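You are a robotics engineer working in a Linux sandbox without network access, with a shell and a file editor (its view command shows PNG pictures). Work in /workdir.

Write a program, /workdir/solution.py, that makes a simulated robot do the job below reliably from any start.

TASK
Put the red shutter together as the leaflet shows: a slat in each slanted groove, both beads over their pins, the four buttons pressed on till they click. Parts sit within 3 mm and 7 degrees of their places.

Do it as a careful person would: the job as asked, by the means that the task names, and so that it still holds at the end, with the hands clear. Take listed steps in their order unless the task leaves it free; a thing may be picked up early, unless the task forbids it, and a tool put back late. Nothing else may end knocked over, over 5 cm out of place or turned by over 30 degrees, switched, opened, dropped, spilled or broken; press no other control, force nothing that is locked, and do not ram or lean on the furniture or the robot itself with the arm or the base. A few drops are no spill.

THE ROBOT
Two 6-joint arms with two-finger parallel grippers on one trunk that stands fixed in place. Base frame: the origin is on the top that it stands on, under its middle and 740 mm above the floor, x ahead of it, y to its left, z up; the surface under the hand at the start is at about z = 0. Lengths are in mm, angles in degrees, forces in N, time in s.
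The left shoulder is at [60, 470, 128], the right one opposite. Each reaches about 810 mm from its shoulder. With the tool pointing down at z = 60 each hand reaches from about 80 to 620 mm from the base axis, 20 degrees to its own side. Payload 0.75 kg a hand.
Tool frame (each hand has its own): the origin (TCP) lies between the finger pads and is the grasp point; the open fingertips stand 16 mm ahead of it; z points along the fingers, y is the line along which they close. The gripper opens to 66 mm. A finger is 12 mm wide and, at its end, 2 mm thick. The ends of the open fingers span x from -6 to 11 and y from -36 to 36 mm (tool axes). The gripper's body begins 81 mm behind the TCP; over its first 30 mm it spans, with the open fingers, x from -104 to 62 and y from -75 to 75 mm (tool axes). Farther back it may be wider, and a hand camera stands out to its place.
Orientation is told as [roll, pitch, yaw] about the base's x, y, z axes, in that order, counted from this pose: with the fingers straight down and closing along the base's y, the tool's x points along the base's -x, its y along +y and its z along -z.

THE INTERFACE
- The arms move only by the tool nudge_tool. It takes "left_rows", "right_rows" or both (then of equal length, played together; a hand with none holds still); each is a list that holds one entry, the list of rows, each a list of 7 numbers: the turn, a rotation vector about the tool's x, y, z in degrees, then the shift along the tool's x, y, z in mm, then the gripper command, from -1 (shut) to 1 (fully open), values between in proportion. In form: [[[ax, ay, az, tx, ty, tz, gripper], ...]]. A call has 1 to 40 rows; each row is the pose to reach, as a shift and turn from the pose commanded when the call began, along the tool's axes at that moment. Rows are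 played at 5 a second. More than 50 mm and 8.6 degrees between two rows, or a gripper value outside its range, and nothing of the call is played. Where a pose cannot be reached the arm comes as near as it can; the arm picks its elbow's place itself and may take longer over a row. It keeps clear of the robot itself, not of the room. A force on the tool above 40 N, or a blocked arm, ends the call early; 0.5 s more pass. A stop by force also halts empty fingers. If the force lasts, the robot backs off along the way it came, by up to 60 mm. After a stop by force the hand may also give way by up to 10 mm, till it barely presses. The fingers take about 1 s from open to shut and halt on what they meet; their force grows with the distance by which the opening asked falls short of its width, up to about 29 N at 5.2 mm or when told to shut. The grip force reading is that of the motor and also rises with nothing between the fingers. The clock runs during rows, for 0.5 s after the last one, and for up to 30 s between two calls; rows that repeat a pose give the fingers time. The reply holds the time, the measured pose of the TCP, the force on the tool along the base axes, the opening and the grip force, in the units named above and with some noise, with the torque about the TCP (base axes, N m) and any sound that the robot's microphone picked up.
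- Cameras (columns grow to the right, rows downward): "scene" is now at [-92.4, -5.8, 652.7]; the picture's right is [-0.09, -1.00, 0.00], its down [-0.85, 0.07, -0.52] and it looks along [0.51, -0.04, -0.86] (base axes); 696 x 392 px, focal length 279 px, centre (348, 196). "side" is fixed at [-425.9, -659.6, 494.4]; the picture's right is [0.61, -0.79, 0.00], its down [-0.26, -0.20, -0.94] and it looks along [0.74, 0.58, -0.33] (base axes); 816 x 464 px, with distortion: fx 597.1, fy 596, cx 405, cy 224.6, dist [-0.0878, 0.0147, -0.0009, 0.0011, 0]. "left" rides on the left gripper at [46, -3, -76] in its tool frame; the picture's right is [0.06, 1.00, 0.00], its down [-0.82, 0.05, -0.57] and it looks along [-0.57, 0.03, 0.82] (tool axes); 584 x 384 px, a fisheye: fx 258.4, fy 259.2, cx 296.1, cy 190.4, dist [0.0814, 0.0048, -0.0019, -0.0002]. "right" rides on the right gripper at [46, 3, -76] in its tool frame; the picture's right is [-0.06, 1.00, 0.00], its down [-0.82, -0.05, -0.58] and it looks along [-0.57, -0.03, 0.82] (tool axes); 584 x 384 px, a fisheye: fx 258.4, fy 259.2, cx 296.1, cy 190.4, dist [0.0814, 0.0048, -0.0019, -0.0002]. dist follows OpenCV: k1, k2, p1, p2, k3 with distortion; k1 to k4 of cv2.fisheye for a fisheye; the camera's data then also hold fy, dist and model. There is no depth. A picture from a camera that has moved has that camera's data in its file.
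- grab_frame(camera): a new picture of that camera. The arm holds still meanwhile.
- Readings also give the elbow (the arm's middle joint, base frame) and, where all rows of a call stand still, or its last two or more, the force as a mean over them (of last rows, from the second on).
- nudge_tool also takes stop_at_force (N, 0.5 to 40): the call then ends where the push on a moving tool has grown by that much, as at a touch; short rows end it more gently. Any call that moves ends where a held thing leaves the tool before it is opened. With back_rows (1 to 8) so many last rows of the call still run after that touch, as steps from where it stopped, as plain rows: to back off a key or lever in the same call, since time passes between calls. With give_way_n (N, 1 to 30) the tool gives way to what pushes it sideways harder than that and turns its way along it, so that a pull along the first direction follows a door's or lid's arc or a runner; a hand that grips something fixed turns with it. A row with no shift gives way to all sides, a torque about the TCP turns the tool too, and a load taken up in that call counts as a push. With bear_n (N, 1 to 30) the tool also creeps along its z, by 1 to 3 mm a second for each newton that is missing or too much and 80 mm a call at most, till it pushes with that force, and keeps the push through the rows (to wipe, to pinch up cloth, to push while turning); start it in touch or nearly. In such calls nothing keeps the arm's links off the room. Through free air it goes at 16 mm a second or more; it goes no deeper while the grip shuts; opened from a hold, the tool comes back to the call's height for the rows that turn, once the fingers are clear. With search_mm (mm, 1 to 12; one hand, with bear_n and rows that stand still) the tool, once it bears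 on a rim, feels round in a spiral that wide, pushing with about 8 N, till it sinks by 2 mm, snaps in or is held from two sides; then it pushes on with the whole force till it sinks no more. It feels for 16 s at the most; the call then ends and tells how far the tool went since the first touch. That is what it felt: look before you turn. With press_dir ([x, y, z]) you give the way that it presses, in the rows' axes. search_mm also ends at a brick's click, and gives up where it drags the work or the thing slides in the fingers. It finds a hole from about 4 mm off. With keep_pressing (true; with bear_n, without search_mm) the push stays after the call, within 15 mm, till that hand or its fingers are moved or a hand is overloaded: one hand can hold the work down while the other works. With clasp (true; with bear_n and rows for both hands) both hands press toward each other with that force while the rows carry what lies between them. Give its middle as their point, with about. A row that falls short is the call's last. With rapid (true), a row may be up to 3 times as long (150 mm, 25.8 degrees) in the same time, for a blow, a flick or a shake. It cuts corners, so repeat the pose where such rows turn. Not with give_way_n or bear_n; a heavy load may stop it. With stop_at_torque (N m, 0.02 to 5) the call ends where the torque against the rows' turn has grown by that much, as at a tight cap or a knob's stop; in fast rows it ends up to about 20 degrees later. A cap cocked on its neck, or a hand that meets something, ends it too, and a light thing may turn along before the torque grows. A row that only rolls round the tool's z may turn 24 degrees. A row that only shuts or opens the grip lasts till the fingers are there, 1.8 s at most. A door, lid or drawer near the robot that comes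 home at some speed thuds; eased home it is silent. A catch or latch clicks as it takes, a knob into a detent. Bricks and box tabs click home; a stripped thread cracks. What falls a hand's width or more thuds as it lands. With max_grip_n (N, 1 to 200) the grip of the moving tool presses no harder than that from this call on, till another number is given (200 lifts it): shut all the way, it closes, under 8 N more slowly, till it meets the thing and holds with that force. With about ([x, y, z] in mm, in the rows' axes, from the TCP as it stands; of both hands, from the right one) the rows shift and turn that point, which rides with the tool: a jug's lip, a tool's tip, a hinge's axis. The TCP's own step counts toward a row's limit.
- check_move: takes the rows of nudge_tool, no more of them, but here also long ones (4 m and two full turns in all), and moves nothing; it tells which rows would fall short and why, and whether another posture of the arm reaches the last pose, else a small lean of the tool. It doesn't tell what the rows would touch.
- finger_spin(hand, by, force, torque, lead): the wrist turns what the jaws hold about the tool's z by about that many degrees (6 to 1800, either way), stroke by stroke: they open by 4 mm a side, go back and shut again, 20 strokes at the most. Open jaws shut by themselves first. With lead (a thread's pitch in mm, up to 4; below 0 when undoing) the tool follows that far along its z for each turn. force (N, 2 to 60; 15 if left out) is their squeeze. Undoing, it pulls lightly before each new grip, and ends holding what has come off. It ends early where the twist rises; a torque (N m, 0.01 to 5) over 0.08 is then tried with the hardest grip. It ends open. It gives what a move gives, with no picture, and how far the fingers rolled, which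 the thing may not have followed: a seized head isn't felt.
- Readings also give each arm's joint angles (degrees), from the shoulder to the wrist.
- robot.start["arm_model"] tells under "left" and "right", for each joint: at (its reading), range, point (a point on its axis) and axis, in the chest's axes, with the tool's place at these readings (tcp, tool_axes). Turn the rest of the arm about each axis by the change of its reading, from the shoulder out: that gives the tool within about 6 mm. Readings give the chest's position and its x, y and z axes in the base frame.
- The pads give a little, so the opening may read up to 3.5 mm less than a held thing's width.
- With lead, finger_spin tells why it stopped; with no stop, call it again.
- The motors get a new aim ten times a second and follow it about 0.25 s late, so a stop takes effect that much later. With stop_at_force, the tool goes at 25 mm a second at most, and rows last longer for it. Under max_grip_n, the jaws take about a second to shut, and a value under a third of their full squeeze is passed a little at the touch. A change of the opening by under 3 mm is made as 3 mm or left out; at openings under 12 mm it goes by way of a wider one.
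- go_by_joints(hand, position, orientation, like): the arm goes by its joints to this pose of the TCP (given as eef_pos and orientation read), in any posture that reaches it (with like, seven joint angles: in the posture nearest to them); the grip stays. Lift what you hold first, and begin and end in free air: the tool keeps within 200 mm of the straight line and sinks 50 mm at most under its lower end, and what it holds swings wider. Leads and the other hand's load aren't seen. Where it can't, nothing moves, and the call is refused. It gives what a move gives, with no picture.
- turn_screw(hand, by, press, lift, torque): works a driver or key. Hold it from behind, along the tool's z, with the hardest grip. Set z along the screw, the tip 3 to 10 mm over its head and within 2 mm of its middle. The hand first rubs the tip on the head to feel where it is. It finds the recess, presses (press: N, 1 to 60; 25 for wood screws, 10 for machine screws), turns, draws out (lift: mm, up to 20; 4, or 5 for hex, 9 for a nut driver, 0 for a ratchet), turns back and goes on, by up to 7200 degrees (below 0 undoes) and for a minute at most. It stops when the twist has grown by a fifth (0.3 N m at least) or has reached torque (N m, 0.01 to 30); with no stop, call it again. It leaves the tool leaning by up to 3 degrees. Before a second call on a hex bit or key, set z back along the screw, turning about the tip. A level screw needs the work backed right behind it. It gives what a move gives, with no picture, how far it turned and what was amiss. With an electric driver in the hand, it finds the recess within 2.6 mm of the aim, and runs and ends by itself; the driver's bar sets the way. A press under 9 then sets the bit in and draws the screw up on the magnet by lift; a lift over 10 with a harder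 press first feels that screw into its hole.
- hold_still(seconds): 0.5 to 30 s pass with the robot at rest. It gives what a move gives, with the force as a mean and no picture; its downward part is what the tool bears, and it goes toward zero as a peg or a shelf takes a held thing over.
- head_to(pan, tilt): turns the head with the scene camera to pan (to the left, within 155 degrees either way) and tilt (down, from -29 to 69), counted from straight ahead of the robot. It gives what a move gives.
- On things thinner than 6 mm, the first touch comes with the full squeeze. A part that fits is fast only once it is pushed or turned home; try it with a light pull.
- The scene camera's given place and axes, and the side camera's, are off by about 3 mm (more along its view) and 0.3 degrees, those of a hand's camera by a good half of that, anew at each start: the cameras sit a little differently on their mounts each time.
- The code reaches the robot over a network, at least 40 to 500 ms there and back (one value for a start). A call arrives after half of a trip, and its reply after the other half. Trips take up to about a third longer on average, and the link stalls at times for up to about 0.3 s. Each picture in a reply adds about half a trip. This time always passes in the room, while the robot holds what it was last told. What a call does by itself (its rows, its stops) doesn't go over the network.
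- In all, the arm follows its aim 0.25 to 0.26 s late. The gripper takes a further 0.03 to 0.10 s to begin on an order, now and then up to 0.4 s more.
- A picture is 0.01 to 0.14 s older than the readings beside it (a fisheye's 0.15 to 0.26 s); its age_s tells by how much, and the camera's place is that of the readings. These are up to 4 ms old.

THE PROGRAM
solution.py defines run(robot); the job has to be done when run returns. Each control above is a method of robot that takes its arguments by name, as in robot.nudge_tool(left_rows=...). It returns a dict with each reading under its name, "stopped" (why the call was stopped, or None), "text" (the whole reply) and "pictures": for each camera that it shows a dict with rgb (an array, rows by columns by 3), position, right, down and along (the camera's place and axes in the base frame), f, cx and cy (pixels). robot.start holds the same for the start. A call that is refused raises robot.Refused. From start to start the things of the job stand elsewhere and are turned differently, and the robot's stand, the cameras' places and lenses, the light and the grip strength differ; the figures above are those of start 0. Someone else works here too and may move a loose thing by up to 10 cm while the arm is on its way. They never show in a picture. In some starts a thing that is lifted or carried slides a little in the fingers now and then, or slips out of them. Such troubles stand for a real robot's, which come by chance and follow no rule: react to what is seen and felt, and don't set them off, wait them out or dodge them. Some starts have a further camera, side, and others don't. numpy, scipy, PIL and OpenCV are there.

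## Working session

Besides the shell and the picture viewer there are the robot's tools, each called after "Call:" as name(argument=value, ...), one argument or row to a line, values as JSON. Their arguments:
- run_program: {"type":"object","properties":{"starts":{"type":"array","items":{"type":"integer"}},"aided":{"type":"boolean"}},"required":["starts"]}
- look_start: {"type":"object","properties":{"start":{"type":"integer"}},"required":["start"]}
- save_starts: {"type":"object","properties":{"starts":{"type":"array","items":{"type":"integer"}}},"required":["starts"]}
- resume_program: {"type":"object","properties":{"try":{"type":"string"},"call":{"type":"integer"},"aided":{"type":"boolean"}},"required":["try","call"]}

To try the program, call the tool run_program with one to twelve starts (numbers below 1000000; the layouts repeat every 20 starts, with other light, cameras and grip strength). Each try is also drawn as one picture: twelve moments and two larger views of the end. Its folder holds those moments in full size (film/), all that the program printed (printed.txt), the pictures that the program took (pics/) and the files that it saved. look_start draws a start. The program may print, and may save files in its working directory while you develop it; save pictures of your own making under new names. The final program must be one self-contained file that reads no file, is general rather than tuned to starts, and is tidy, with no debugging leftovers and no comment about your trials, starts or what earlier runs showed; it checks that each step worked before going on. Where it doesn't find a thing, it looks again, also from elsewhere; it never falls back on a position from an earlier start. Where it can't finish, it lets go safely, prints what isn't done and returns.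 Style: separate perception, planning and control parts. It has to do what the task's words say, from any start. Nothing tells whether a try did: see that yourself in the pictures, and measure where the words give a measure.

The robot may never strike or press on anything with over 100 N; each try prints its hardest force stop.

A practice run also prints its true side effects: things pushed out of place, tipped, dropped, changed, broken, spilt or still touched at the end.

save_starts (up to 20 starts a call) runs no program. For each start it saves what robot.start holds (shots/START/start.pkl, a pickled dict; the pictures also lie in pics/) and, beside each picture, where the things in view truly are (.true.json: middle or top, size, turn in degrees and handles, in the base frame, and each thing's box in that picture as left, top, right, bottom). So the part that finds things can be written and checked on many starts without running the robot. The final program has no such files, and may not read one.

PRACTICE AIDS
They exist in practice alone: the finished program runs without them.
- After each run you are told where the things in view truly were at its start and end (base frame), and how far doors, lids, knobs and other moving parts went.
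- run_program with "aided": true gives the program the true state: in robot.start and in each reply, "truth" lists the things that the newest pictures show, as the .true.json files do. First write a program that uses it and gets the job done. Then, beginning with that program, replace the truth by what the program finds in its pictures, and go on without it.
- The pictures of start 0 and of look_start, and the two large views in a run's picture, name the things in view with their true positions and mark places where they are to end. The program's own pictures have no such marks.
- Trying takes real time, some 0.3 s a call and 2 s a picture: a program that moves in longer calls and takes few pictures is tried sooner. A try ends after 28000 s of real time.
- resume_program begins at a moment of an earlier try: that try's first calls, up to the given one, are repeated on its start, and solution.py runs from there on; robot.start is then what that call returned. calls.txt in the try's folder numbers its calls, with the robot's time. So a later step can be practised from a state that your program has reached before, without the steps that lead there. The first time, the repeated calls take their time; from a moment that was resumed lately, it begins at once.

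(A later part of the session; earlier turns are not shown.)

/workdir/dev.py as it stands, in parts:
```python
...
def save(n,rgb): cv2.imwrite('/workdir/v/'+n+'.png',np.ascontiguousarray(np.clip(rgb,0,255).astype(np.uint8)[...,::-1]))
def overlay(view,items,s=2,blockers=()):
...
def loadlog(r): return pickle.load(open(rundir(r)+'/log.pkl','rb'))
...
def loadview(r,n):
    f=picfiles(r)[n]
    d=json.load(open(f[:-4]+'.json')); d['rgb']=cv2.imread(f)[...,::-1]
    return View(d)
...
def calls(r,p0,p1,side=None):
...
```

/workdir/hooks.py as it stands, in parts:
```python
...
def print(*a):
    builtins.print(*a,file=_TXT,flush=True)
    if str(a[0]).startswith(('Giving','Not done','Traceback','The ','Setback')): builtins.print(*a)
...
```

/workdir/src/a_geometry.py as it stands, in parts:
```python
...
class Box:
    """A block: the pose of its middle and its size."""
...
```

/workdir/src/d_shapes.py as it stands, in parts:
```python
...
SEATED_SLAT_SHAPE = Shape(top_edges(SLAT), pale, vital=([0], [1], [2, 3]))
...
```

Call:
run_program(
  starts=[76,77,78,79,80,81,82,83,84,85,86,87],
)

```text
start 76: the program ran to its end; ended at 1158 s after 458 calls; force stops 0; side effects: none; picture: runs/045_start76/film.png
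truly, at the start (base frame, mm): shutter slat middle [451.0, 407.0, 24.0], turned -90.0 degrees; shutter slat middle [450.0, 374.0, 24.0], turned -90.0 degrees; shutter slat middle [450.0, 340.0, 24.0], turned -90.0 degrees; shutter slat middle [449.0, 306.0, 24.0], turned -90.0 degrees; shutter slat middle [449.0, 272.0, 24.0], turned -90.0 degrees; shutter slat middle [356.0, -237.0, 24.0], turned -90.0 degrees; shutter slat middle [353.0, -271.0, 24.0], turned -90.0 degrees; shutter slat middle [351.0, -305.0, 24.0], turned -90.0 degrees; shutter slat middle [348.0, -339.0, 24.0], turned -90.0 degrees; cover bead middle [156.0, -26.0, 17.0], turned -85.0 degrees; cover bead middle [205.0, -22.0, 17.0], turned -85.0 degrees; wooden button middle [140.0, 206.0, 8.0], turned -92.0 degrees; wooden button middle [264.0, 454.0, 8.0], turned -168.0 degrees; wooden button middle [460.0, -400.0, 8.0], turned -31.0 degrees; wooden button middle [125.0, -303.0, 8.0], turned 171.0 degrees; red shutter frame middle [390.0, 20.0, 40.0], turned -90.0 degrees
truly, at the end (base frame, mm): shutter slat middle [390.0, 44.0, 32.0], turned -90.0 degrees; shutter slat middle [391.0, 77.0, 32.0], turned -90.0 degrees; shutter slat middle [390.0, 110.0, 32.0], turned -90.0 degrees; shutter slat middle [390.0, 143.0, 32.0], turned 90.0 degrees; shutter slat middle [391.0, 176.0, 32.0], turned 90.0 degrees; shutter slat middle [390.0, -22.0, 32.0], turned 90.0 degrees; shutter slat middle [390.0, -55.0, 32.0], turned 90.0 degrees; shutter slat middle [390.0, -88.0, 32.0], turned 90.0 degrees; shutter slat middle [390.0, 11.0, 32.0], turned 90.0 degrees; cover bead middle [476.0, 20.0, 56.0], turned -90.0 degrees; cover bead middle [304.0, 21.0, 56.0], turned -90.0 degrees; wooden button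 middle [477.0, 151.0, 68.0], turned -52.0 degrees; wooden button middle [305.0, 151.0, 68.0], turned 132.0 degrees; wooden button middle [476.0, -109.0, 68.0], turned 9.0 degrees; wooden button middle [304.0, -109.0, 68.0], turned 170.0 degrees; slat comb middle [352.0, -288.0, 9.0], turned -94.0 degrees
Setback: a slat is not in the fingers.

start 77: the program ran to its end; ended at 1085 s after 478 calls; force stops 0; side effects: none; picture: runs/045_start77/film.png
truly, at the start (base frame, mm): shutter slat middle [464.0, 342.0, 24.0], turned 0.0 degrees; shutter slat middle [470.0, 308.0, 24.0], turned 0.0 degrees; shutter slat middle [476.0, 275.0, 24.0], turned 0.0 degrees; shutter slat middle [482.0, 242.0, 24.0], turned 0.0 degrees; shutter slat middle [489.0, 208.0, 24.0], turned 0.0 degrees; shutter slat middle [465.0, -379.0, 24.0], turned 0.0 degrees; shutter slat middle [446.0, -407.0, 24.0], turned 0.0 degrees; shutter slat middle [426.0, -435.0, 24.0], turned 0.0 degrees; shutter slat middle [407.0, -463.0, 24.0], turned 0.0 degrees; cover bead middle [169.0, -106.0, 17.0], turned -91.0 degrees; cover bead middle [218.0, -107.0, 17.0], turned -91.0 degrees; wooden button middle [249.0, 100.0, 8.0], turned -165.0 degrees; wooden button middle [283.0, 404.0, 8.0], turned 144.0 degrees; wooden button middle [192.0, -313.0, 8.0], turned -161.0 degrees; wooden button middle [247.0, -401.0, 8.0], turned 91.0 degrees; slat comb middle [476.0, 275.0, 9.0], turned -79.0 degrees
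truly, at the end (base frame, mm): shutter slat middle [390.0, -56.0, 32.0], turned -90.0 degrees; shutter slat middle [391.0, 43.0, 32.0], turned -90.0 degrees; shutter slat middle [390.0, 10.0, 32.0], turned -90.0 degrees; shutter slat middle [390.0, -23.0, 32.0], turned -90.0 degrees; shutter slat middle [390.0, 76.0, 32.0], turned -90.0 degrees; shutter slat middle [390.0, -89.0, 32.0], turned 90.0 degrees; shutter slat middle [389.0, -122.0, 32.0], turned 90.0 degrees; shutter slat middle [389.0, -155.0, 32.0], turned 90.0 degrees; shutter slat middle [389.0, -188.0, 32.0], turned 90.0 degrees; cover bead middle [476.0, -79.0, 56.0], turned -90.0 degrees; cover bead middle [303.0, -78.0, 56.0], turned -90.0 degrees; wooden button middle [477.0, 50.0, 68.0], turned -164.0 degrees; wooden button middle [305.0, 51.0, 68.0], turned 102.0 degrees; wooden button middle [303.0, -209.0, 68.0], turned -162.0 degrees; wooden button middle [475.0, -210.0, 68.0], turned 105.0 degrees; slat comb middle [436.0, -420.0, 9.0], turned -125.0 degrees
Setback: a slat is not in the fingers.

start 78: the program ran to its end; ended at 1416 s after 383 calls; force stops 0; side effects: none; picture: runs/045_start78/film.png
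truly, at the start (base frame, mm): shutter slat middle [381.0, 301.0, 24.0], turned -90.0 degrees; shutter slat middle [375.0, 268.0, 24.0], turned -90.0 degrees; shutter slat middle [370.0, 234.0, 24.0], turned -90.0 degrees; shutter slat middle [364.0, 201.0, 24.0], turned -90.0 degrees; shutter slat middle [358.0, 167.0, 24.0], turned -90.0 degrees; shutter slat middle [489.0, -355.0, 24.0], turned -90.0 degrees; shutter slat middle [491.0, -389.0, 24.0], turned -90.0 degrees; shutter slat middle [493.0, -423.0, 24.0], turned -90.0 degrees; shutter slat middle [496.0, -457.0, 24.0], turned -90.0 degrees; cover bead middle [205.0, -110.0, 17.0], turned -92.0 degrees; cover bead middle [254.0, -111.0, 17.0], turned -92.0 degrees; wooden button middle [153.0, 160.0, 8.0], turned -87.0 degrees; wooden button middle [191.0, 388.0, 8.0], turned 74.0 degrees; wooden button middle [291.0, -430.0, 8.0], turned -86.0 degrees; wooden button middle [246.0, -470.0, 8.0], turned 137.0 degrees; red shutter frame middle [390.0, -80.0, 40.0], turned -90.0 degrees
truly, at the end (base frame, mm): shutter slat middle [381.0, 301.0, 24.0], turned -90.0 degrees; shutter slat middle [375.0, 268.0, 24.0], turned -90.0 degrees; shutter slat middle [370.0, 234.0, 24.0], turned -90.0 degrees; shutter slat middle [364.0, 201.0, 24.0], turned -90.0 degrees; shutter slat middle [358.0, 167.0, 24.0], turned -90.0 degrees; shutter slat middle [299.0, -360.0, 18.0], turned 22.0 degrees; shutter slat middle [379.0, -40.0, 18.0], turned -179.0 degrees; shutter slat middle [391.0, -187.0, 32.0], turned 90.0 degrees; shutter slat middle [391.0, -154.0, 32.0], turned 90.0 degrees; cover bead middle [205.0, -110.0, 17.0], turned -92.0 degrees; cover bead middle [254.0, -111.0, 17.0], turned -92.0 degrees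; wooden button middle [153.0, 160.0, 8.0], turned -87.0 degrees; wooden button middle [191.0, 388.0, 8.0], turned 74.0 degrees; wooden button middle [291.0, -430.0, 8.0], turned -86.0 degrees; wooden button middle [246.0, -470.0, 8.0], turned 137.0 degrees; slat comb middle [492.0, -404.0, 9.0], turned -87.0 degrees
Setback: a slat was not gripped.
Setback: a slat missed its seat.
Setback: a slat missed its seat.
Setback: a slat missed its seat.
Setback: a slat missed its seat.
Setback: a slat missed its seat.
Setback: a slat missed its seat.
Setback: a slat missed its seat.
Setback: a slat missed its seat.
Setback: a slat missed its seat.
Setback: a slat missed its seat.
Setback: a slat missed its seat.
Setback: a slat missed its seat.
Setback: a slat missed its seat.
Setback: a slat missed its seat.
Giving up: too much went wrong.
Not done: 8 of 9 slats are not in place.
Not done: 2 of 2 beads are not in place.
Not done: 4 of 4 buttons are not in place.

start 79: the program ran to its end; ended at 1121 s after 452 calls; force stops 0; side effects: none; picture: runs/045_start79/film.png
truly, at the start (base frame, mm): shutter slat middle [309.0, 403.0, 24.0], turned -127.0 degrees; shutter slat middle [328.0, 376.0, 24.0], turned -127.0 degrees; shutter slat middle [348.0, 348.0, 24.0], turned -127.0 degrees; shutter slat middle [368.0, 320.0, 24.0], turned -127.0 degrees; shutter slat middle [387.0, 293.0, 24.0], turned -127.0 degrees; shutter slat middle [239.0, -266.0, 24.0], turned -90.0 degrees; shutter slat middle [250.0, -298.0, 24.0], turned -90.0 degrees; shutter slat middle [260.0, -330.0, 24.0], turned -90.0 degrees; shutter slat middle [271.0, -363.0, 24.0], turned -90.0 degrees; cover bead middle [190.0, -22.0, 17.0], turned -91.0 degrees; cover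 bead middle [239.0, -22.0, 17.0], turned -91.0 degrees; wooden button middle [78.0, 219.0, 8.0], turned 90.0 degrees; wooden button middle [190.0, 254.0, 8.0], turned 77.0 degrees; wooden button middle [88.0, -90.0, 8.0], turned -64.0 degrees; wooden button middle [440.0, -281.0, 8.0], turned 27.0 degrees; slat comb middle [348.0, 348.0, 9.0], turned -55.0 degrees
truly, at the end (base frame, mm): shutter slat middle [390.0, 44.0, 32.0], turned -90.0 degrees; shutter slat middle [390.0, 77.0, 32.0], turned -90.0 degrees; shutter slat middle [390.0, 110.0, 32.0], turned -90.0 degrees; shutter slat middle [390.0, 143.0, 32.0], turned 90.0 degrees; shutter slat middle [390.0, 176.0, 32.0], turned 90.0 degrees; shutter slat middle [390.0, 11.0, 32.0], turned 90.0 degrees; shutter slat middle [389.0, -22.0, 32.0], turned 90.0 degrees; shutter slat middle [389.0, -88.0, 32.0], turned 90.0 degrees; shutter slat middle [390.0, -55.0, 32.0], turned 90.0 degrees; cover bead middle [475.0, 20.0, 56.0], turned -90.0 degrees; cover bead middle [303.0, 21.0, 56.0], turned -90.0 degrees; wooden button middle [476.0, 150.0, 68.0], turned 129.0 degrees; wooden button middle [304.0, 150.0, 68.0], turned 76.0 degrees; wooden button middle [476.0, -110.0, 68.0], turned -115.0 degrees; wooden button middle [304.0, -110.0, 68.0], turned 68.0 degrees; slat comb middle [348.0, 347.0, 9.0], turned -54.0 degrees

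start 80: the program ran to its end; ended at 954 s after 423 calls; force stops 0; side effects: none; picture: runs/045_start80/film.png
truly, at the start (base frame, mm): shutter slat middle [424.0, 436.0, 24.0], turned -90.0 degrees; shutter slat middle [417.0, 403.0, 24.0], turned -90.0 degrees; shutter slat middle [409.0, 370.0, 24.0], turned -90.0 degrees; shutter slat middle [402.0, 337.0, 24.0], turned -90.0 degrees; shutter slat middle [394.0, 303.0, 24.0], turned -90.0 degrees; shutter slat middle [385.0, -241.0, 24.0], turned -90.0 degrees; shutter slat middle [397.0, -273.0, 24.0], turned -90.0 degrees; shutter slat middle [409.0, -304.0, 24.0], turned -90.0 degrees; shutter slat middle [421.0, -336.0, 24.0], turned -90.0 degrees; cover bead middle [194.0, 43.0, 17.0], turned -90.0 degrees; cover bead middle [243.0, 43.0, 17.0], turned -90.0 degrees; wooden button middle [138.0, 19.0, 8.0], turned -72.0 degrees; wooden button middle [197.0, 277.0, 8.0], turned 110.0 degrees; wooden button middle [83.0, -58.0, 8.0], turned -146.0 degrees; wooden button middle [138.0, -336.0, 8.0], turned -172.0 degrees; slat comb middle [403.0, -288.0, 9.0], turned -69.0 degrees
truly, at the end (base frame, mm): shutter slat middle [389.0, 77.0, 32.0], turned -90.0 degrees; shutter slat middle [390.0, 44.0, 32.0], turned -90.0 degrees; shutter slat middle [389.0, 176.0, 32.0], turned 90.0 degrees; shutter slat middle [389.0, 143.0, 32.0], turned 90.0 degrees; shutter slat middle [389.0, 110.0, 32.0], turned -90.0 degrees; shutter slat middle [390.0, -22.0, 32.0], turned 90.0 degrees; shutter slat middle [390.0, -55.0, 32.0], turned 90.0 degrees; shutter slat middle [390.0, -88.0, 32.0], turned 90.0 degrees; shutter slat middle [390.0, 11.0, 32.0], turned 90.0 degrees; cover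 bead middle [476.0, 21.0, 56.0], turned -90.0 degrees; cover bead middle [303.0, 19.0, 56.0], turned -90.0 degrees; wooden button middle [476.0, 151.0, 68.0], turned -32.0 degrees; wooden button middle [304.0, 150.0, 68.0], turned 103.0 degrees; wooden button middle [476.0, -109.0, 68.0], turned -120.0 degrees; wooden button middle [304.0, -110.0, 68.0], turned 170.0 degrees; slat comb middle [409.0, 370.0, 9.0], turned -103.0 degrees
Setback: a button is not where it was.

start 81: the program ran to its end; ended at 1101 s after 468 calls; force stops 0; side effects: none; picture: runs/045_start81/film.png
truly, at the start (base frame, mm): shutter slat middle [350.0, 309.0, 24.0], turned -90.0 degrees; shutter slat middle [361.0, 277.0, 24.0], turned -90.0 degrees; shutter slat middle [372.0, 245.0, 24.0], turned -90.0 degrees; shutter slat middle [383.0, 213.0, 24.0], turned -90.0 degrees; shutter slat middle [395.0, 181.0, 24.0], turned -90.0 degrees; shutter slat middle [334.0, -348.0, 24.0], turned -90.0 degrees; shutter slat middle [330.0, -382.0, 24.0], turned -90.0 degrees; shutter slat middle [327.0, -416.0, 24.0], turned -90.0 degrees; shutter slat middle [324.0, -450.0, 24.0], turned -90.0 degrees; cover bead middle [204.0, -100.0, 17.0], turned -92.0 degrees; cover bead middle [253.0, -101.0, 17.0], turned -92.0 degrees; wooden button middle [188.0, 369.0, 8.0], turned 33.0 degrees; wooden button middle [98.0, -47.0, 8.0], turned -123.0 degrees; wooden button middle [71.0, -303.0, 8.0], turned 179.0 degrees; wooden button middle [191.0, -504.0, 8.0], turned -10.0 degrees; red shutter frame middle [390.0, -80.0, 40.0], turned -90.0 degrees
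truly, at the end (base frame, mm): shutter slat middle [389.0, -56.0, 32.0], turned -90.0 degrees; shutter slat middle [389.0, 76.0, 32.0], turned -90.0 degrees; shutter slat middle [389.0, -23.0, 32.0], turned -90.0 degrees; shutter slat middle [389.0, 43.0, 32.0], turned -90.0 degrees; shutter slat middle [389.0, 10.0, 32.0], turned -90.0 degrees; shutter slat middle [389.0, -122.0, 32.0], turned 90.0 degrees; shutter slat middle [389.0, -89.0, 32.0], turned 90.0 degrees; shutter slat middle [389.0, -155.0, 32.0], turned 90.0 degrees; shutter slat middle [389.0, -188.0, 32.0], turned 90.0 degrees; cover bead middle [303.0, -80.0, 56.0], turned -90.0 degrees; cover bead middle [475.0, -80.0, 56.0], turned -90.0 degrees; wooden button middle [475.0, 50.0, 68.0], turned -109.0 degrees; wooden button middle [303.0, 50.0, 68.0], turned -130.0 degrees; wooden button middle [475.0, -210.0, 68.0], turned 111.0 degrees; wooden button middle [303.0, -210.0, 68.0], turned 52.0 degrees; slat comb middle [329.0, -399.0, 9.0], turned -96.0 degrees
Setback: a pose is out of reach.

start 82: the program ran to its end; ended at 1139 s after 476 calls; force stops 1, the hardest at 40 N; side effects: none; picture: runs/045_start82/film.png
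truly, at the start (base frame, mm): shutter slat middle [339.0, 373.0, 24.0], turned -90.0 degrees; shutter slat middle [335.0, 339.0, 24.0], turned -90.0 degrees; shutter slat middle [330.0, 305.0, 24.0], turned -90.0 degrees; shutter slat middle [326.0, 272.0, 24.0], turned -90.0 degrees; shutter slat middle [322.0, 238.0, 24.0], turned -90.0 degrees; shutter slat middle [240.0, -283.0, 24.0], turned -90.0 degrees; shutter slat middle [243.0, -317.0, 24.0], turned -90.0 degrees; shutter slat middle [246.0, -351.0, 24.0], turned -90.0 degrees; shutter slat middle [248.0, -385.0, 24.0], turned -90.0 degrees; cover bead middle [121.0, -34.0, 17.0], turned -81.0 degrees; cover bead middle [169.0, -26.0, 17.0], turned -81.0 degrees; wooden button middle [349.0, 457.0, 8.0], turned -69.0 degrees; wooden button middle [123.0, 290.0, 8.0], turned -115.0 degrees; wooden button middle [213.0, -436.0, 8.0], turned 131.0 degrees; wooden button middle [17.0, -168.0, 8.0], turned 37.0 degrees; red shutter frame middle [340.0, -30.0, 40.0], turned -90.0 degrees
truly, at the end (base frame, mm): shutter slat middle [340.0, -6.0, 32.0], turned -90.0 degrees; shutter slat middle [340.0, 60.0, 32.0], turned -90.0 degrees; shutter slat middle [340.0, 27.0, 32.0], turned -90.0 degrees; shutter slat middle [340.0, 126.0, 32.0], turned 90.0 degrees; shutter slat middle [340.0, 93.0, 32.0], turned -90.0 degrees; shutter slat middle [340.0, -39.0, 32.0], turned 90.0 degrees; shutter slat middle [340.0, -72.0, 32.0], turned 90.0 degrees; shutter slat middle [340.0, -105.0, 32.0], turned 90.0 degrees; shutter slat middle [340.0, -138.0, 32.0], turned 90.0 degrees; cover bead middle [254.0, -29.0, 56.0], turned -90.0 degrees; cover bead middle [426.0, -30.0, 56.0], turned -90.0 degrees; wooden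 button middle [254.0, 100.0, 68.0], turned -128.0 degrees; wooden button middle [426.0, 100.0, 68.0], turned -105.0 degrees; wooden button middle [254.0, -160.0, 68.0], turned 170.0 degrees; wooden button middle [426.0, -160.0, 68.0], turned -24.0 degrees; slat comb middle [244.0, -334.0, 9.0], turned -85.0 degrees
Setback: a button is not in the fingers.
Setback: a button is not where it was.

start 83: the program ran to its end; ended at 1036 s after 460 calls; force stops 0; side effects: none; picture: runs/045_start83/film.png
truly, at the start (base frame, mm): shutter slat middle [363.0, 350.0, 24.0], turned -90.0 degrees; shutter slat middle [373.0, 318.0, 24.0], turned -90.0 degrees; shutter slat middle [383.0, 285.0, 24.0], turned -90.0 degrees; shutter slat middle [393.0, 253.0, 24.0], turned -90.0 degrees; shutter slat middle [402.0, 220.0, 24.0], turned -90.0 degrees; shutter slat middle [379.0, -362.0, 24.0], turned -90.0 degrees; shutter slat middle [364.0, -393.0, 24.0], turned -90.0 degrees; shutter slat middle [348.0, -423.0, 24.0], turned -90.0 degrees; shutter slat middle [333.0, -453.0, 24.0], turned -90.0 degrees; cover bead middle [179.0, -95.0, 17.0], turned -92.0 degrees; cover bead middle [227.0, -98.0, 17.0], turned -92.0 degrees; wooden button middle [185.0, 156.0, 8.0], turned 116.0 degrees; wooden button middle [121.0, 32.0, 8.0], turned 6.0 degrees; wooden button middle [183.0, -450.0, 8.0], turned 130.0 degrees; wooden button middle [115.0, -169.0, 8.0], turned -137.0 degrees; red shutter frame middle [390.0, -80.0, 40.0], turned -90.0 degrees
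truly, at the end (base frame, mm): shutter slat middle [389.0, 76.0, 32.0], turned -90.0 degrees; shutter slat middle [389.0, 43.0, 32.0], turned -90.0 degrees; shutter slat middle [389.0, 10.0, 32.0], turned -90.0 degrees; shutter slat middle [389.0, -23.0, 32.0], turned -90.0 degrees; shutter slat middle [389.0, -56.0, 32.0], turned -90.0 degrees; shutter slat middle [389.0, -89.0, 32.0], turned 90.0 degrees; shutter slat middle [388.0, -122.0, 32.0], turned 90.0 degrees; shutter slat middle [389.0, -155.0, 32.0], turned 90.0 degrees; shutter slat middle [389.0, -188.0, 32.0], turned 90.0 degrees; cover bead middle [475.0, -80.0, 56.0], turned -90.0 degrees; cover bead middle [303.0, -80.0, 56.0], turned -90.0 degrees; wooden button middle [303.0, 51.0, 68.0], turned 114.0 degrees; wooden button middle [475.0, 51.0, 68.0], turned 45.0 degrees; wooden button middle [303.0, -209.0, 68.0], turned 170.0 degrees; wooden button middle [475.0, -209.0, 68.0], turned -170.0 degrees; slat comb middle [356.0, -408.0, 9.0], turned -117.0 degrees
Setback: a bead is not in the fingers.

start 84: the program ran to its end; ended at 1085 s after 463 calls; force stops 0; side effects: none; picture: runs/045_start84/film.png
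truly, at the start (base frame, mm): shutter slat middle [457.0, 327.0, 24.0], turned 0.0 degrees; shutter slat middle [451.0, 294.0, 24.0], turned 0.0 degrees; shutter slat middle [444.0, 260.0, 24.0], turned 0.0 degrees; shutter slat middle [438.0, 227.0, 24.0], turned 0.0 degrees; shutter slat middle [432.0, 194.0, 24.0], turned 0.0 degrees; shutter slat middle [446.0, -349.0, 24.0], turned -90.0 degrees; shutter slat middle [446.0, -383.0, 24.0], turned -90.0 degrees; shutter slat middle [446.0, -417.0, 24.0], turned -90.0 degrees; shutter slat middle [446.0, -451.0, 24.0], turned -90.0 degrees; cover bead middle [198.0, -80.0, 17.0], turned -90.0 degrees; cover bead middle [248.0, -80.0, 17.0], turned -90.0 degrees; wooden button middle [115.0, 49.0, 8.0], turned -111.0 degrees; wooden button middle [159.0, -32.0, 8.0], turned -88.0 degrees; wooden button middle [249.0, -345.0, 8.0], turned 58.0 degrees; wooden button middle [317.0, -383.0, 8.0], turned 171.0 degrees; red shutter frame middle [390.0, -80.0, 40.0], turned -90.0 degrees
truly, at the end (base frame, mm): shutter slat middle [389.0, 75.0, 32.0], turned -90.0 degrees; shutter slat middle [389.0, -57.0, 32.0], turned -90.0 degrees; shutter slat middle [389.0, 9.0, 32.0], turned -90.0 degrees; shutter slat middle [389.0, -24.0, 32.0], turned -90.0 degrees; shutter slat middle [390.0, 42.0, 32.0], turned -90.0 degrees; shutter slat middle [389.0, -90.0, 32.0], turned 90.0 degrees; shutter slat middle [389.0, -123.0, 32.0], turned 90.0 degrees; shutter slat middle [389.0, -156.0, 32.0], turned 90.0 degrees; shutter slat middle [389.0, -189.0, 32.0], turned 90.0 degrees; cover bead middle [475.0, -81.0, 56.0], turned -90.0 degrees; cover bead middle [303.0, -79.0, 56.0], turned -90.0 degrees; wooden button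 middle [475.0, -210.0, 68.0], turned -118.0 degrees; wooden button middle [476.0, 50.0, 68.0], turned -128.0 degrees; wooden button middle [304.0, 50.0, 68.0], turned 119.0 degrees; wooden button middle [303.0, -210.0, 68.0], turned -167.0 degrees; slat comb middle [446.0, -400.0, 9.0], turned -90.0 degrees
Setback: a slat missed its seat.
Setback: a button is not where it was.

start 85: the program ran to its end; ended at 1203 s after 475 calls; force stops 0; side effects: none; picture: runs/045_start85/film.png
truly, at the start (base frame, mm): shutter slat middle [270.0, 324.0, 24.0], turned -90.0 degrees; shutter slat middle [261.0, 291.0, 24.0], turned -90.0 degrees; shutter slat middle [253.0, 259.0, 24.0], turned -90.0 degrees; shutter slat middle [244.0, 226.0, 24.0], turned -90.0 degrees; shutter slat middle [236.0, 193.0, 24.0], turned -90.0 degrees; shutter slat middle [270.0, -382.0, 24.0], turned -90.0 degrees; shutter slat middle [279.0, -415.0, 24.0], turned -90.0 degrees; shutter slat middle [288.0, -448.0, 24.0], turned -90.0 degrees; shutter slat middle [297.0, -481.0, 24.0], turned -90.0 degrees; cover bead middle [91.0, -102.0, 17.0], turned -89.0 degrees; cover bead middle [140.0, -101.0, 17.0], turned -89.0 degrees; wooden button middle [-38.0, -97.0, 8.0], turned -52.0 degrees; wooden button middle [117.0, 274.0, 8.0], turned -34.0 degrees; wooden button middle [248.0, -316.0, 8.0], turned 166.0 degrees; wooden button middle [117.0, -369.0, 8.0], turned -14.0 degrees; red shutter frame middle [290.0, -80.0, 40.0], turned -90.0 degrees
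truly, at the end (base frame, mm): shutter slat middle [290.0, -56.0, 32.0], turned -90.0 degrees; shutter slat middle [290.0, -23.0, 32.0], turned -90.0 degrees; shutter slat middle [290.0, 43.0, 32.0], turned -90.0 degrees; shutter slat middle [290.0, 10.0, 32.0], turned -90.0 degrees; shutter slat middle [291.0, 76.0, 32.0], turned -90.0 degrees; shutter slat middle [290.0, -122.0, 32.0], turned 90.0 degrees; shutter slat middle [290.0, -188.0, 32.0], turned 90.0 degrees; shutter slat middle [291.0, -155.0, 32.0], turned 90.0 degrees; shutter slat middle [290.0, -89.0, 32.0], turned 90.0 degrees; cover bead middle [376.0, -80.0, 56.0], turned -90.0 degrees; cover bead middle [204.0, -78.0, 56.0], turned -90.0 degrees; wooden button middle [376.0, -209.0, 68.0], turned 129.0 degrees; wooden button middle [377.0, 51.0, 68.0], turned -14.0 degrees; wooden button middle [205.0, 51.0, 68.0], turned 146.0 degrees; wooden button middle [204.0, -209.0, 68.0], turned -18.0 degrees; slat comb middle [283.0, -432.0, 9.0], turned -75.0 degrees

start 86: the program ran to its end; ended at 1155 s after 480 calls; force stops 0; side effects: none; picture: runs/045_start86/film.png
truly, at the start (base frame, mm): shutter slat middle [342.0, 355.0, 24.0], turned 0.0 degrees; shutter slat middle [335.0, 321.0, 24.0], turned 0.0 degrees; shutter slat middle [329.0, 288.0, 24.0], turned 0.0 degrees; shutter slat middle [322.0, 255.0, 24.0], turned 0.0 degrees; shutter slat middle [315.0, 221.0, 24.0], turned 0.0 degrees; shutter slat middle [371.0, -325.0, 24.0], turned -90.0 degrees; shutter slat middle [376.0, -359.0, 24.0], turned -90.0 degrees; shutter slat middle [381.0, -393.0, 24.0], turned -90.0 degrees; shutter slat middle [386.0, -426.0, 24.0], turned -90.0 degrees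; cover bead middle [189.0, -63.0, 17.0], turned -89.0 degrees; cover bead middle [238.0, -62.0, 17.0], turned -89.0 degrees; wooden button middle [145.0, 76.0, 8.0], turned 165.0 degrees; wooden button middle [144.0, 372.0, 8.0], turned -165.0 degrees; wooden button middle [270.0, -386.0, 8.0], turned -1.0 degrees; wooden button middle [149.0, -350.0, 8.0], turned 36.0 degrees; slat comb middle [329.0, 288.0, 9.0], turned -101.0 degrees
truly, at the end (base frame, mm): shutter slat middle [389.0, 43.0, 32.0], turned -90.0 degrees; shutter slat middle [389.0, 76.0, 32.0], turned -90.0 degrees; shutter slat middle [389.0, -23.0, 32.0], turned -90.0 degrees; shutter slat middle [390.0, 10.0, 32.0], turned -90.0 degrees; shutter slat middle [389.0, -56.0, 32.0], turned -90.0 degrees; shutter slat middle [389.0, -122.0, 32.0], turned 90.0 degrees; shutter slat middle [389.0, -155.0, 32.0], turned 90.0 degrees; shutter slat middle [389.0, -188.0, 32.0], turned 90.0 degrees; shutter slat middle [389.0, -89.0, 32.0], turned 90.0 degrees; cover bead middle [475.0, -79.0, 56.0], turned -90.0 degrees; cover bead middle [303.0, -79.0, 56.0], turned -90.0 degrees; wooden button middle [475.0, -210.0, 68.0], turned 120.0 degrees; wooden button middle [475.0, 50.0, 68.0], turned 88.0 degrees; wooden button middle [303.0, -210.0, 68.0], turned 38.0 degrees; wooden button middle [303.0, 50.0, 68.0], turned 157.0 degrees; slat comb middle [378.0, -375.0, 9.0], turned -82.0 degrees
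Setback: a slat is not in the fingers.
Setback: a bead missed its seat.
Setback: a button is not where it was.

start 87: the program ran to its end; ended at 1003 s after 448 calls; force stops 0; side effects: none; picture: runs/045_start87/film.png
truly, at the start (base frame, mm): shutter slat middle [382.0, 409.0, 24.0], turned -90.0 degrees; shutter slat middle [375.0, 376.0, 24.0], turned -90.0 degrees; shutter slat middle [369.0, 342.0, 24.0], turned -90.0 degrees; shutter slat middle [362.0, 309.0, 24.0], turned -90.0 degrees; shutter slat middle [356.0, 276.0, 24.0], turned -90.0 degrees; shutter slat middle [410.0, -338.0, 24.0], turned 0.0 degrees; shutter slat middle [395.0, -368.0, 24.0], turned 0.0 degrees; shutter slat middle [380.0, -399.0, 24.0], turned 0.0 degrees; shutter slat middle [365.0, -430.0, 24.0], turned 0.0 degrees; cover bead middle [151.0, 5.0, 17.0], turned -93.0 degrees; cover bead middle [200.0, 2.0, 17.0], turned -93.0 degrees; wooden button middle [71.0, 45.0, 8.0], turned 9.0 degrees; wooden button middle [190.0, 406.0, 8.0], turned 55.0 degrees; wooden button middle [213.0, -283.0, 8.0], turned -90.0 degrees; wooden button middle [61.0, -284.0, 8.0], turned -151.0 degrees; slat comb middle [387.0, -384.0, 9.0], turned -116.0 degrees
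truly, at the end (base frame, mm): shutter slat middle [340.0, -6.0, 32.0], turned -90.0 degrees; shutter slat middle [340.0, 126.0, 32.0], turned 90.0 degrees; shutter slat middle [340.0, 27.0, 32.0], turned -90.0 degrees; shutter slat middle [340.0, 93.0, 32.0], turned -90.0 degrees; shutter slat middle [341.0, 60.0, 32.0], turned -90.0 degrees; shutter slat middle [340.0, -39.0, 32.0], turned 90.0 degrees; shutter slat middle [340.0, -72.0, 32.0], turned 90.0 degrees; shutter slat middle [340.0, -105.0, 32.0], turned 90.0 degrees; shutter slat middle [339.0, -138.0, 32.0], turned 90.0 degrees; cover bead middle [254.0, -30.0, 56.0], turned -90.0 degrees; cover bead middle [425.0, -29.0, 56.0], turned -90.0 degrees; wooden button middle [254.0, 101.0, 68.0], turned -112.0 degrees; wooden button middle [426.0, 100.0, 68.0], turned -26.0 degrees; wooden button middle [253.0, -159.0, 68.0], turned -94.0 degrees; wooden button middle [425.0, -160.0, 68.0], turned 152.0 degrees; slat comb middle [387.0, -383.0, 9.0], turned -116.0 degrees
```

```bash
cd /workdir; cp -r src bak/src_045; sed -n 1,90p runs/045_start78/log.txt | cut -c1-190
```

```text
c31 p12 look slat [356. 168.  24.] lacking 4
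c34 p13 look slat [ 495. -388.   24.] lacking 0
c36 p14 look bead [ 253. -111.   16.] lacking 0
c39 p15 look button [192. 388.   8.] lacking 1
c42 p16 look button [ 252. -472.    8.] lacking 0
c42 p16 TAKE slat [ 495. -422.   24.] -> [   0. -108.   32.] right 0 t=130
   p18 held d [-0.   0.1 -0.  -0.  -0.1  0.1] 83/0.94/0.95 
   stand d -1.6 calls 3 F [-3.1, -6.2, 18.2]
   p19 held d [ 0.2 -0.   0.5 -0.   0.7  0.1] 85/0.96 
   above [ 0.2 -0.8 47.  -0.3  0.2 -0.2] right
   p20 stage [-0.3  0.4 30.7 -0.1  0.   0. ] F [0.3, 0.0, 2.9] d [-0.  -0.   0.   0.   0.  -0.1] 75/0.90 
   p21 stage [-0.1  0.4 17.7 -0.1 -0.1  0. ] F [1.4, -0.4, 3.5] d [-0.1 -0.  -0.  -0.  -0.   0. ] 75/0.90 
   last [-0.1  0.4 17.7 -0.1 -0.1  0. ] F [1.4, -0.4, 3.5]
   p22 seated -0.5 417/0.94 58/0.90 
c65 p22 TAKE slat [ 498. -456.   24.] -> [  0. -76.  32.] right 0 t=177
   p24 held d [ 0.4  0.  -0.7  0.  -0.1  0.1] 83/0.94/0.95 
   stand d -0.6 calls 2 F [-6.2, -7.6, 9.7]
   p25 held d [ 0.1 -0.1  0.4 -0.   0.4  0.1] 76/0.89/0.90 76/0.89/0.90 81/0.93/0.94 
   above [-0.2  0.7 47.1  0.1 -0.   0.2] right
   p26 stage [ 0.2 -0.  31.1  0.2 -0.1  0.2] F [1.3, 0.8, 2.8] d [-0.   0.   0.1 -0.   0.1 -0.1] 80/0.93 
   p27 stage [ 0.1 -0.2 17.7 -0.2 -0.2  0.1] F [-5.1, -3.4, 0.9] d [-0.  0. -0. -0. -0. -0.] 76/0.90 75/0.89 76/0.91 
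   last [ 0.1 -0.2 17.7 -0.2 -0.2  0.1] F [-5.1, -3.4, 0.9]
   p28 seated 29.1 427/0.96 53/0.78/0.78 47/0.63/0.00 64/0.91 [-4.2  0.3 15.5 -0.8  9.9 -0.5]
c88 p28 TAKE slat [ 387. -162.   46.] -> [  0. -76.  32.] right 0 t=221
Setback: a slat was not gripped.
c96 p29 look slat flat slat [ 387. -162.    0.] lacking 1
c100 p31 look slat [-131. -548.   24.] lacking 1
c103 p32 look slat [176. 502.  24.] lacking 1
c105 p33 look slat [  4. 583.  24.] lacking 1
c108 p34 look slat [-129. -383.   24.] lacking 1
c111 p35 look slat [-108.  578.   24.] lacking 1
c113 p36 look slat [198. 582.  24.] lacking 1
c116 p37 look slat [ -72. -568.   24.] lacking 1
c118 p38 look slat [ 592. -332.   24.] lacking 1
c120 p39 look slat [ 643. -363.   24.] lacking 1
c123 p40 look flat slat [-41. 553.  24.] lacking 1
c125 p41 look flat slat [  4. 552.  46.] lacking 1
c128 p42 look flat slat [ -47. -552.   24.] lacking 1
c130 p43 look flat slat [   4. -552.   46.] lacking 1
c132 p44 look flat slat [ 402. -160.   24.] lacking 1
c135 p45 look flat slat [207. 574.  46.] lacking 1
c137 p46 look flat slat [190. 536.   4.] lacking 1
c140 p47 look flat slat [ 426. -292.   24.] lacking 1
c142 p48 look flat slat [ 478. -310.   24.] lacking 1
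c142 p48 TAKE slat [ 493. -389.   24.] -> [  0. -76.  32.] right 0 t=882
   p50 held d [ 0.3  0.  -0.2  0.   0.   0.1] 79/0.92/0.96 
   stand d -0.8 calls 2 F [-1.0, -3.9, 11.8]
   p51 held d [ 0.2  0.   0.4 -0.   0.5 -0. ] 74/0.91/0.95 
   above [-0.1  0.4 47.   0.2 -0.1 -0.1] right
   p52 stage [ 0.9  2.  35.7  0.6  0.3 -0.5] F [-8.2, -9.4, 11.9] d [ 0.  -0.   0.4 -0.   0.5  0.1] 76/0.94 
   MISS
Setback: a slat missed its seat.
   p53 held d [-0.  -0.   0.3 -0.   0.  -0.1] 80/0.95/0.97 
   stand d 0.0 calls 2 F [-6.8, -4.5, 5.7]
   p54 held d [ 0.  -0.   0.4 -0.   0.5 -0. ] 79/0.95/0.97 
   above [-0.3  0.9 47.  -0.   0.2  0.1] right
   p55 stage [ 0.7  2.2 35.6  0.4  0.  -0.1] F [-2.5, -6.1, 12.8] d [-0.   0.   0.1  0.   0.2  0. ] 78/0.96 
   MISS
Setback: a slat missed its seat.
   p56 held d [ 0.  -0.   0.2 -0.  -0.  -0.1] 79/0.94/0.97 
   stand d -0.9 calls 2 F [-1.9, -3.7, 8.2]
   p57 held d [ 0.   0.   0.3 -0.   0.4 -0.1] 76/0.93/0.96 
   above [-0.4  0.1 47.3 -0.   0.1  0.4] right
   p58 stage [ 0.5  1.3 36.1  0.4  0.2 -0.1] F [-4.0, -6.6, 12.9] d [-0.2  0.   0.3  0.   0.3  0.1] 78/0.98 
   MISS
Setback: a slat missed its seat.
c184 p58  PASS
   p59 offered [ 1.7 -1.1  1.2  0.  -0.1 -0.1] 102/1.00
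c192 p59  PASS
   p60 offered [ 0.6  0.8 -1.7 -0.   0.2  0. ] 100/0.99
   p61 held d [-1.   0.  -0.8 -0.  -0.1  0.1] 73/0.90 
   stand d -0.0 calls 2 F [-3.8, -5.5, 10.3]
   p62 held d [ 0.  -0.   0.3 -0.   0.4  0.1] 77/0.92/0.94 
   above [ 0.   0.5 46.4  0.1 -0.1  0.4] right
   p63 stage [ 0.7  2.5 37.2  0.5 -0.7  0.1] F [-9.0, -10.5, 14.5] d [ 0.  -0.  -0.3 -0.  -0.4  0.1] 75/0.97 
   MISS
Setback: a slat missed its seat.
   p64 held d [-0.1  0.   0.1 -0.   0.  -0.1] 74/0.89/0.92 74/0.89/0.92 
   stand d -0.1 calls 2 F [-1.6, -3.5, 11.1]
   p65 held d [ 0.1 -0.   0.3 -0.   0.3  0. ] 74/0.90/0.91 
   above [-0.   0.7 47.7 -0.1 -0.1  0.2] right
   p66 stage [-0.2  1.4 37.5  0.4 -0.9 -0. ] F [-7.2, -9.3, 16.4] d [-0.  -0.  -0.4  0.  -0.6  0.1] 79/0.98 
   MISS
Setback: a slat missed its seat.
   p67 held d [ 0.   0.   0.3  0.   0.  -0.2] 74/0.90/0.91 
   stand d -0.6 calls 2 F [-6.8, -7.4, 10.5]
   p68 held d [ 0.   0.   0.3 -0.   0.4 -0.1] 73/0.91/0.94 
   above [-0.4 -0.8 45.9 -0.1  0.   0. ] right
   p69 stage [ 0.5  1.1 35.9  0.4  0.2 -0.2] F [-7.8, -8.8, 11.2] d [ 0.  -0.   0.3 -0.   0.4  0.1] 74/0.95 
   MISS
```

View /workdir/runs/045_start78/film.png

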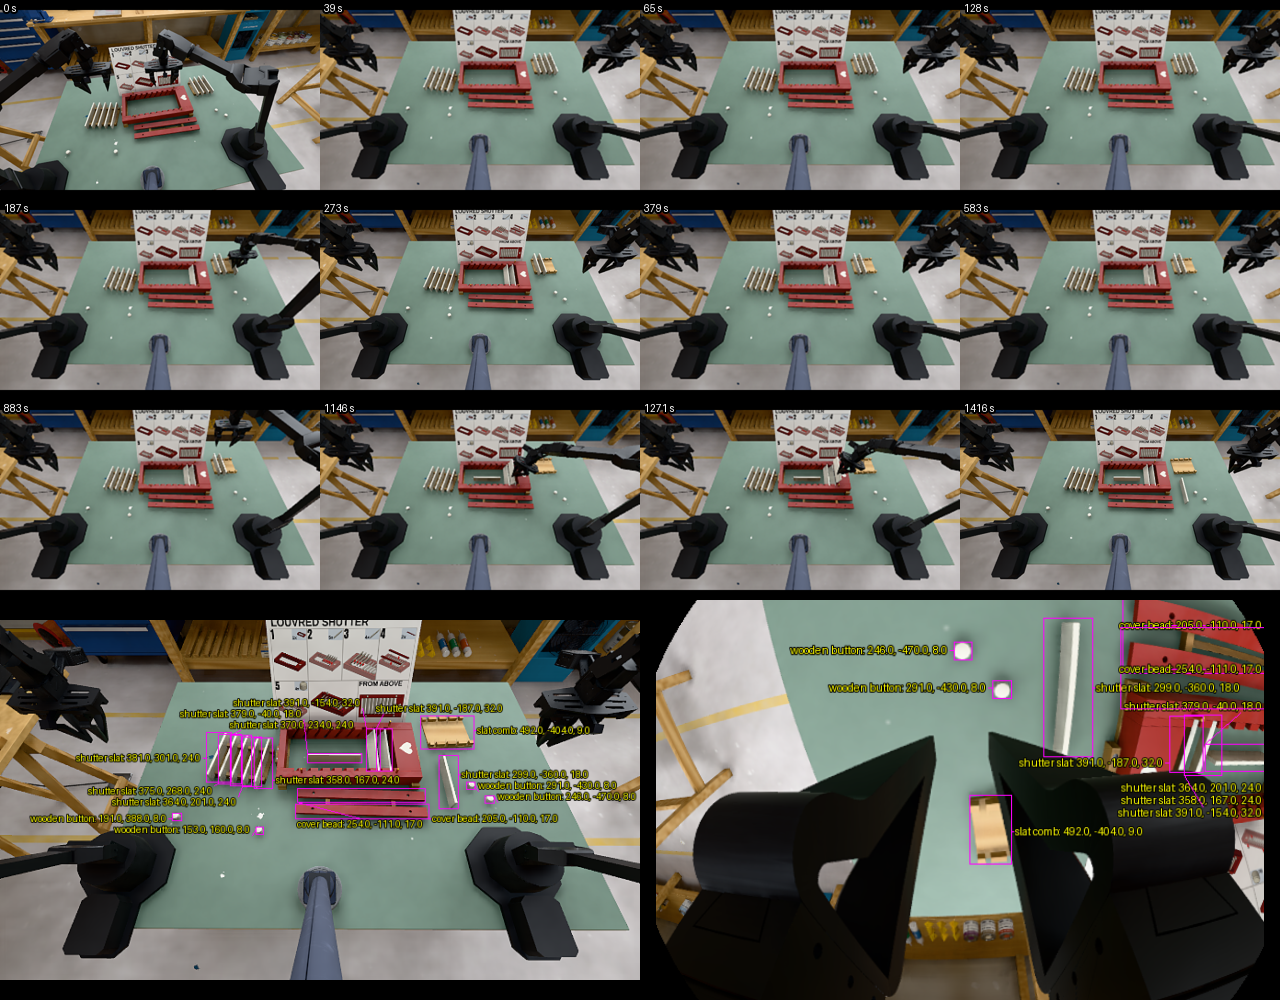

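```bash
cd /workdir; cat > t66.py <<'E'
from dev import *
r='045_start78'; L=loadlog(r); v=loadview(r,28); ims=[]
for l in L:
    if l[0]=='fit' and l[1]==28 and l[3]=='SEATED_SLAT_SHAPE':
        im=overlay(v,[(SEATED_SLAT_SHAPE,l[9])],3,[Box(a,b) for a,b in l[8]])[0:950,650:1100]; ims.append(im); print(l[10],l[11])
ims.append(overlay(v,[],3)[0:950,650:1100])
save('a',np.hstack(ims))
calls(r,27,29)
E
python3 t66.py
```

```text
53 0.7785033302860128
47 0.6335164835164836
64 0.905982905982906
84 pic [27] {'camera': 'right'}
85 nudge_tool right 2 216.8 [355.4, -168.5, 54.8] [29.6, -1.1, 1.5] F [-6.0, -3.1, 0.5] w 13.9 0.0 
86 nudge_tool right 9 219.3 [355.1, -190.5, 94.4] [29.7, -1.3, 1.5] F [1.2, 1.5, -5.4] w 13.9 0.1 
87 nudge_tool right 2 221.0 [354.6, -190.3, 94.9] [29.8, -1.1, 1.6] F [-2.1, 0.0, -4.7] w 66.1 0.0 
88 pic [28] {'camera': 'right'}
89 nudge_tool right 6 225.9 [365.2, -198.3, 103.7] [28.9, 8.7, 6.0] F [-7.2, -3.3, -0.9] w 20.3 0.1 
90 nudge_tool right 7 228.0 [361.3, -185.3, 84.9] [29.0, 8.3, 6.3] F [1.1, 0.2, 3.9] w 20.3 0.1 
91 nudge_tool right 11 230.9 [355.6, -173.4, 62.0] [29.0, 8.4, 6.4] F [0.7, -0.6, 3.0] w 20.3 0.1 
92 nudge_tool right 2 232.4 [355.6, -173.4, 61.3] [29.0, 8.3, 6.3] F [2.2, 0.4, 2.3] w 0.0 23.8 
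93 nudge_tool right 2 234.0 [355.4, -172.7, 60.9] [29.0, 8.2, 6.3] F [1.6, 0.3, 1.7] w 20.0 0.0 
94 nudge_tool right 9 236.5 [363.2, -196.9, 103.4] [28.9, 8.2, 6.4] F [-0.6, -0.1, -5.0] w 20.0 0.0 
95 nudge_tool right 9 239.1 [357.5, -164.4, 189.1] [-0.5, -0.2, 1.2] F [-5.6, -6.8, -3.5] w 65.8 0.0 
96 pic [29] {'camera': 'right'}
```

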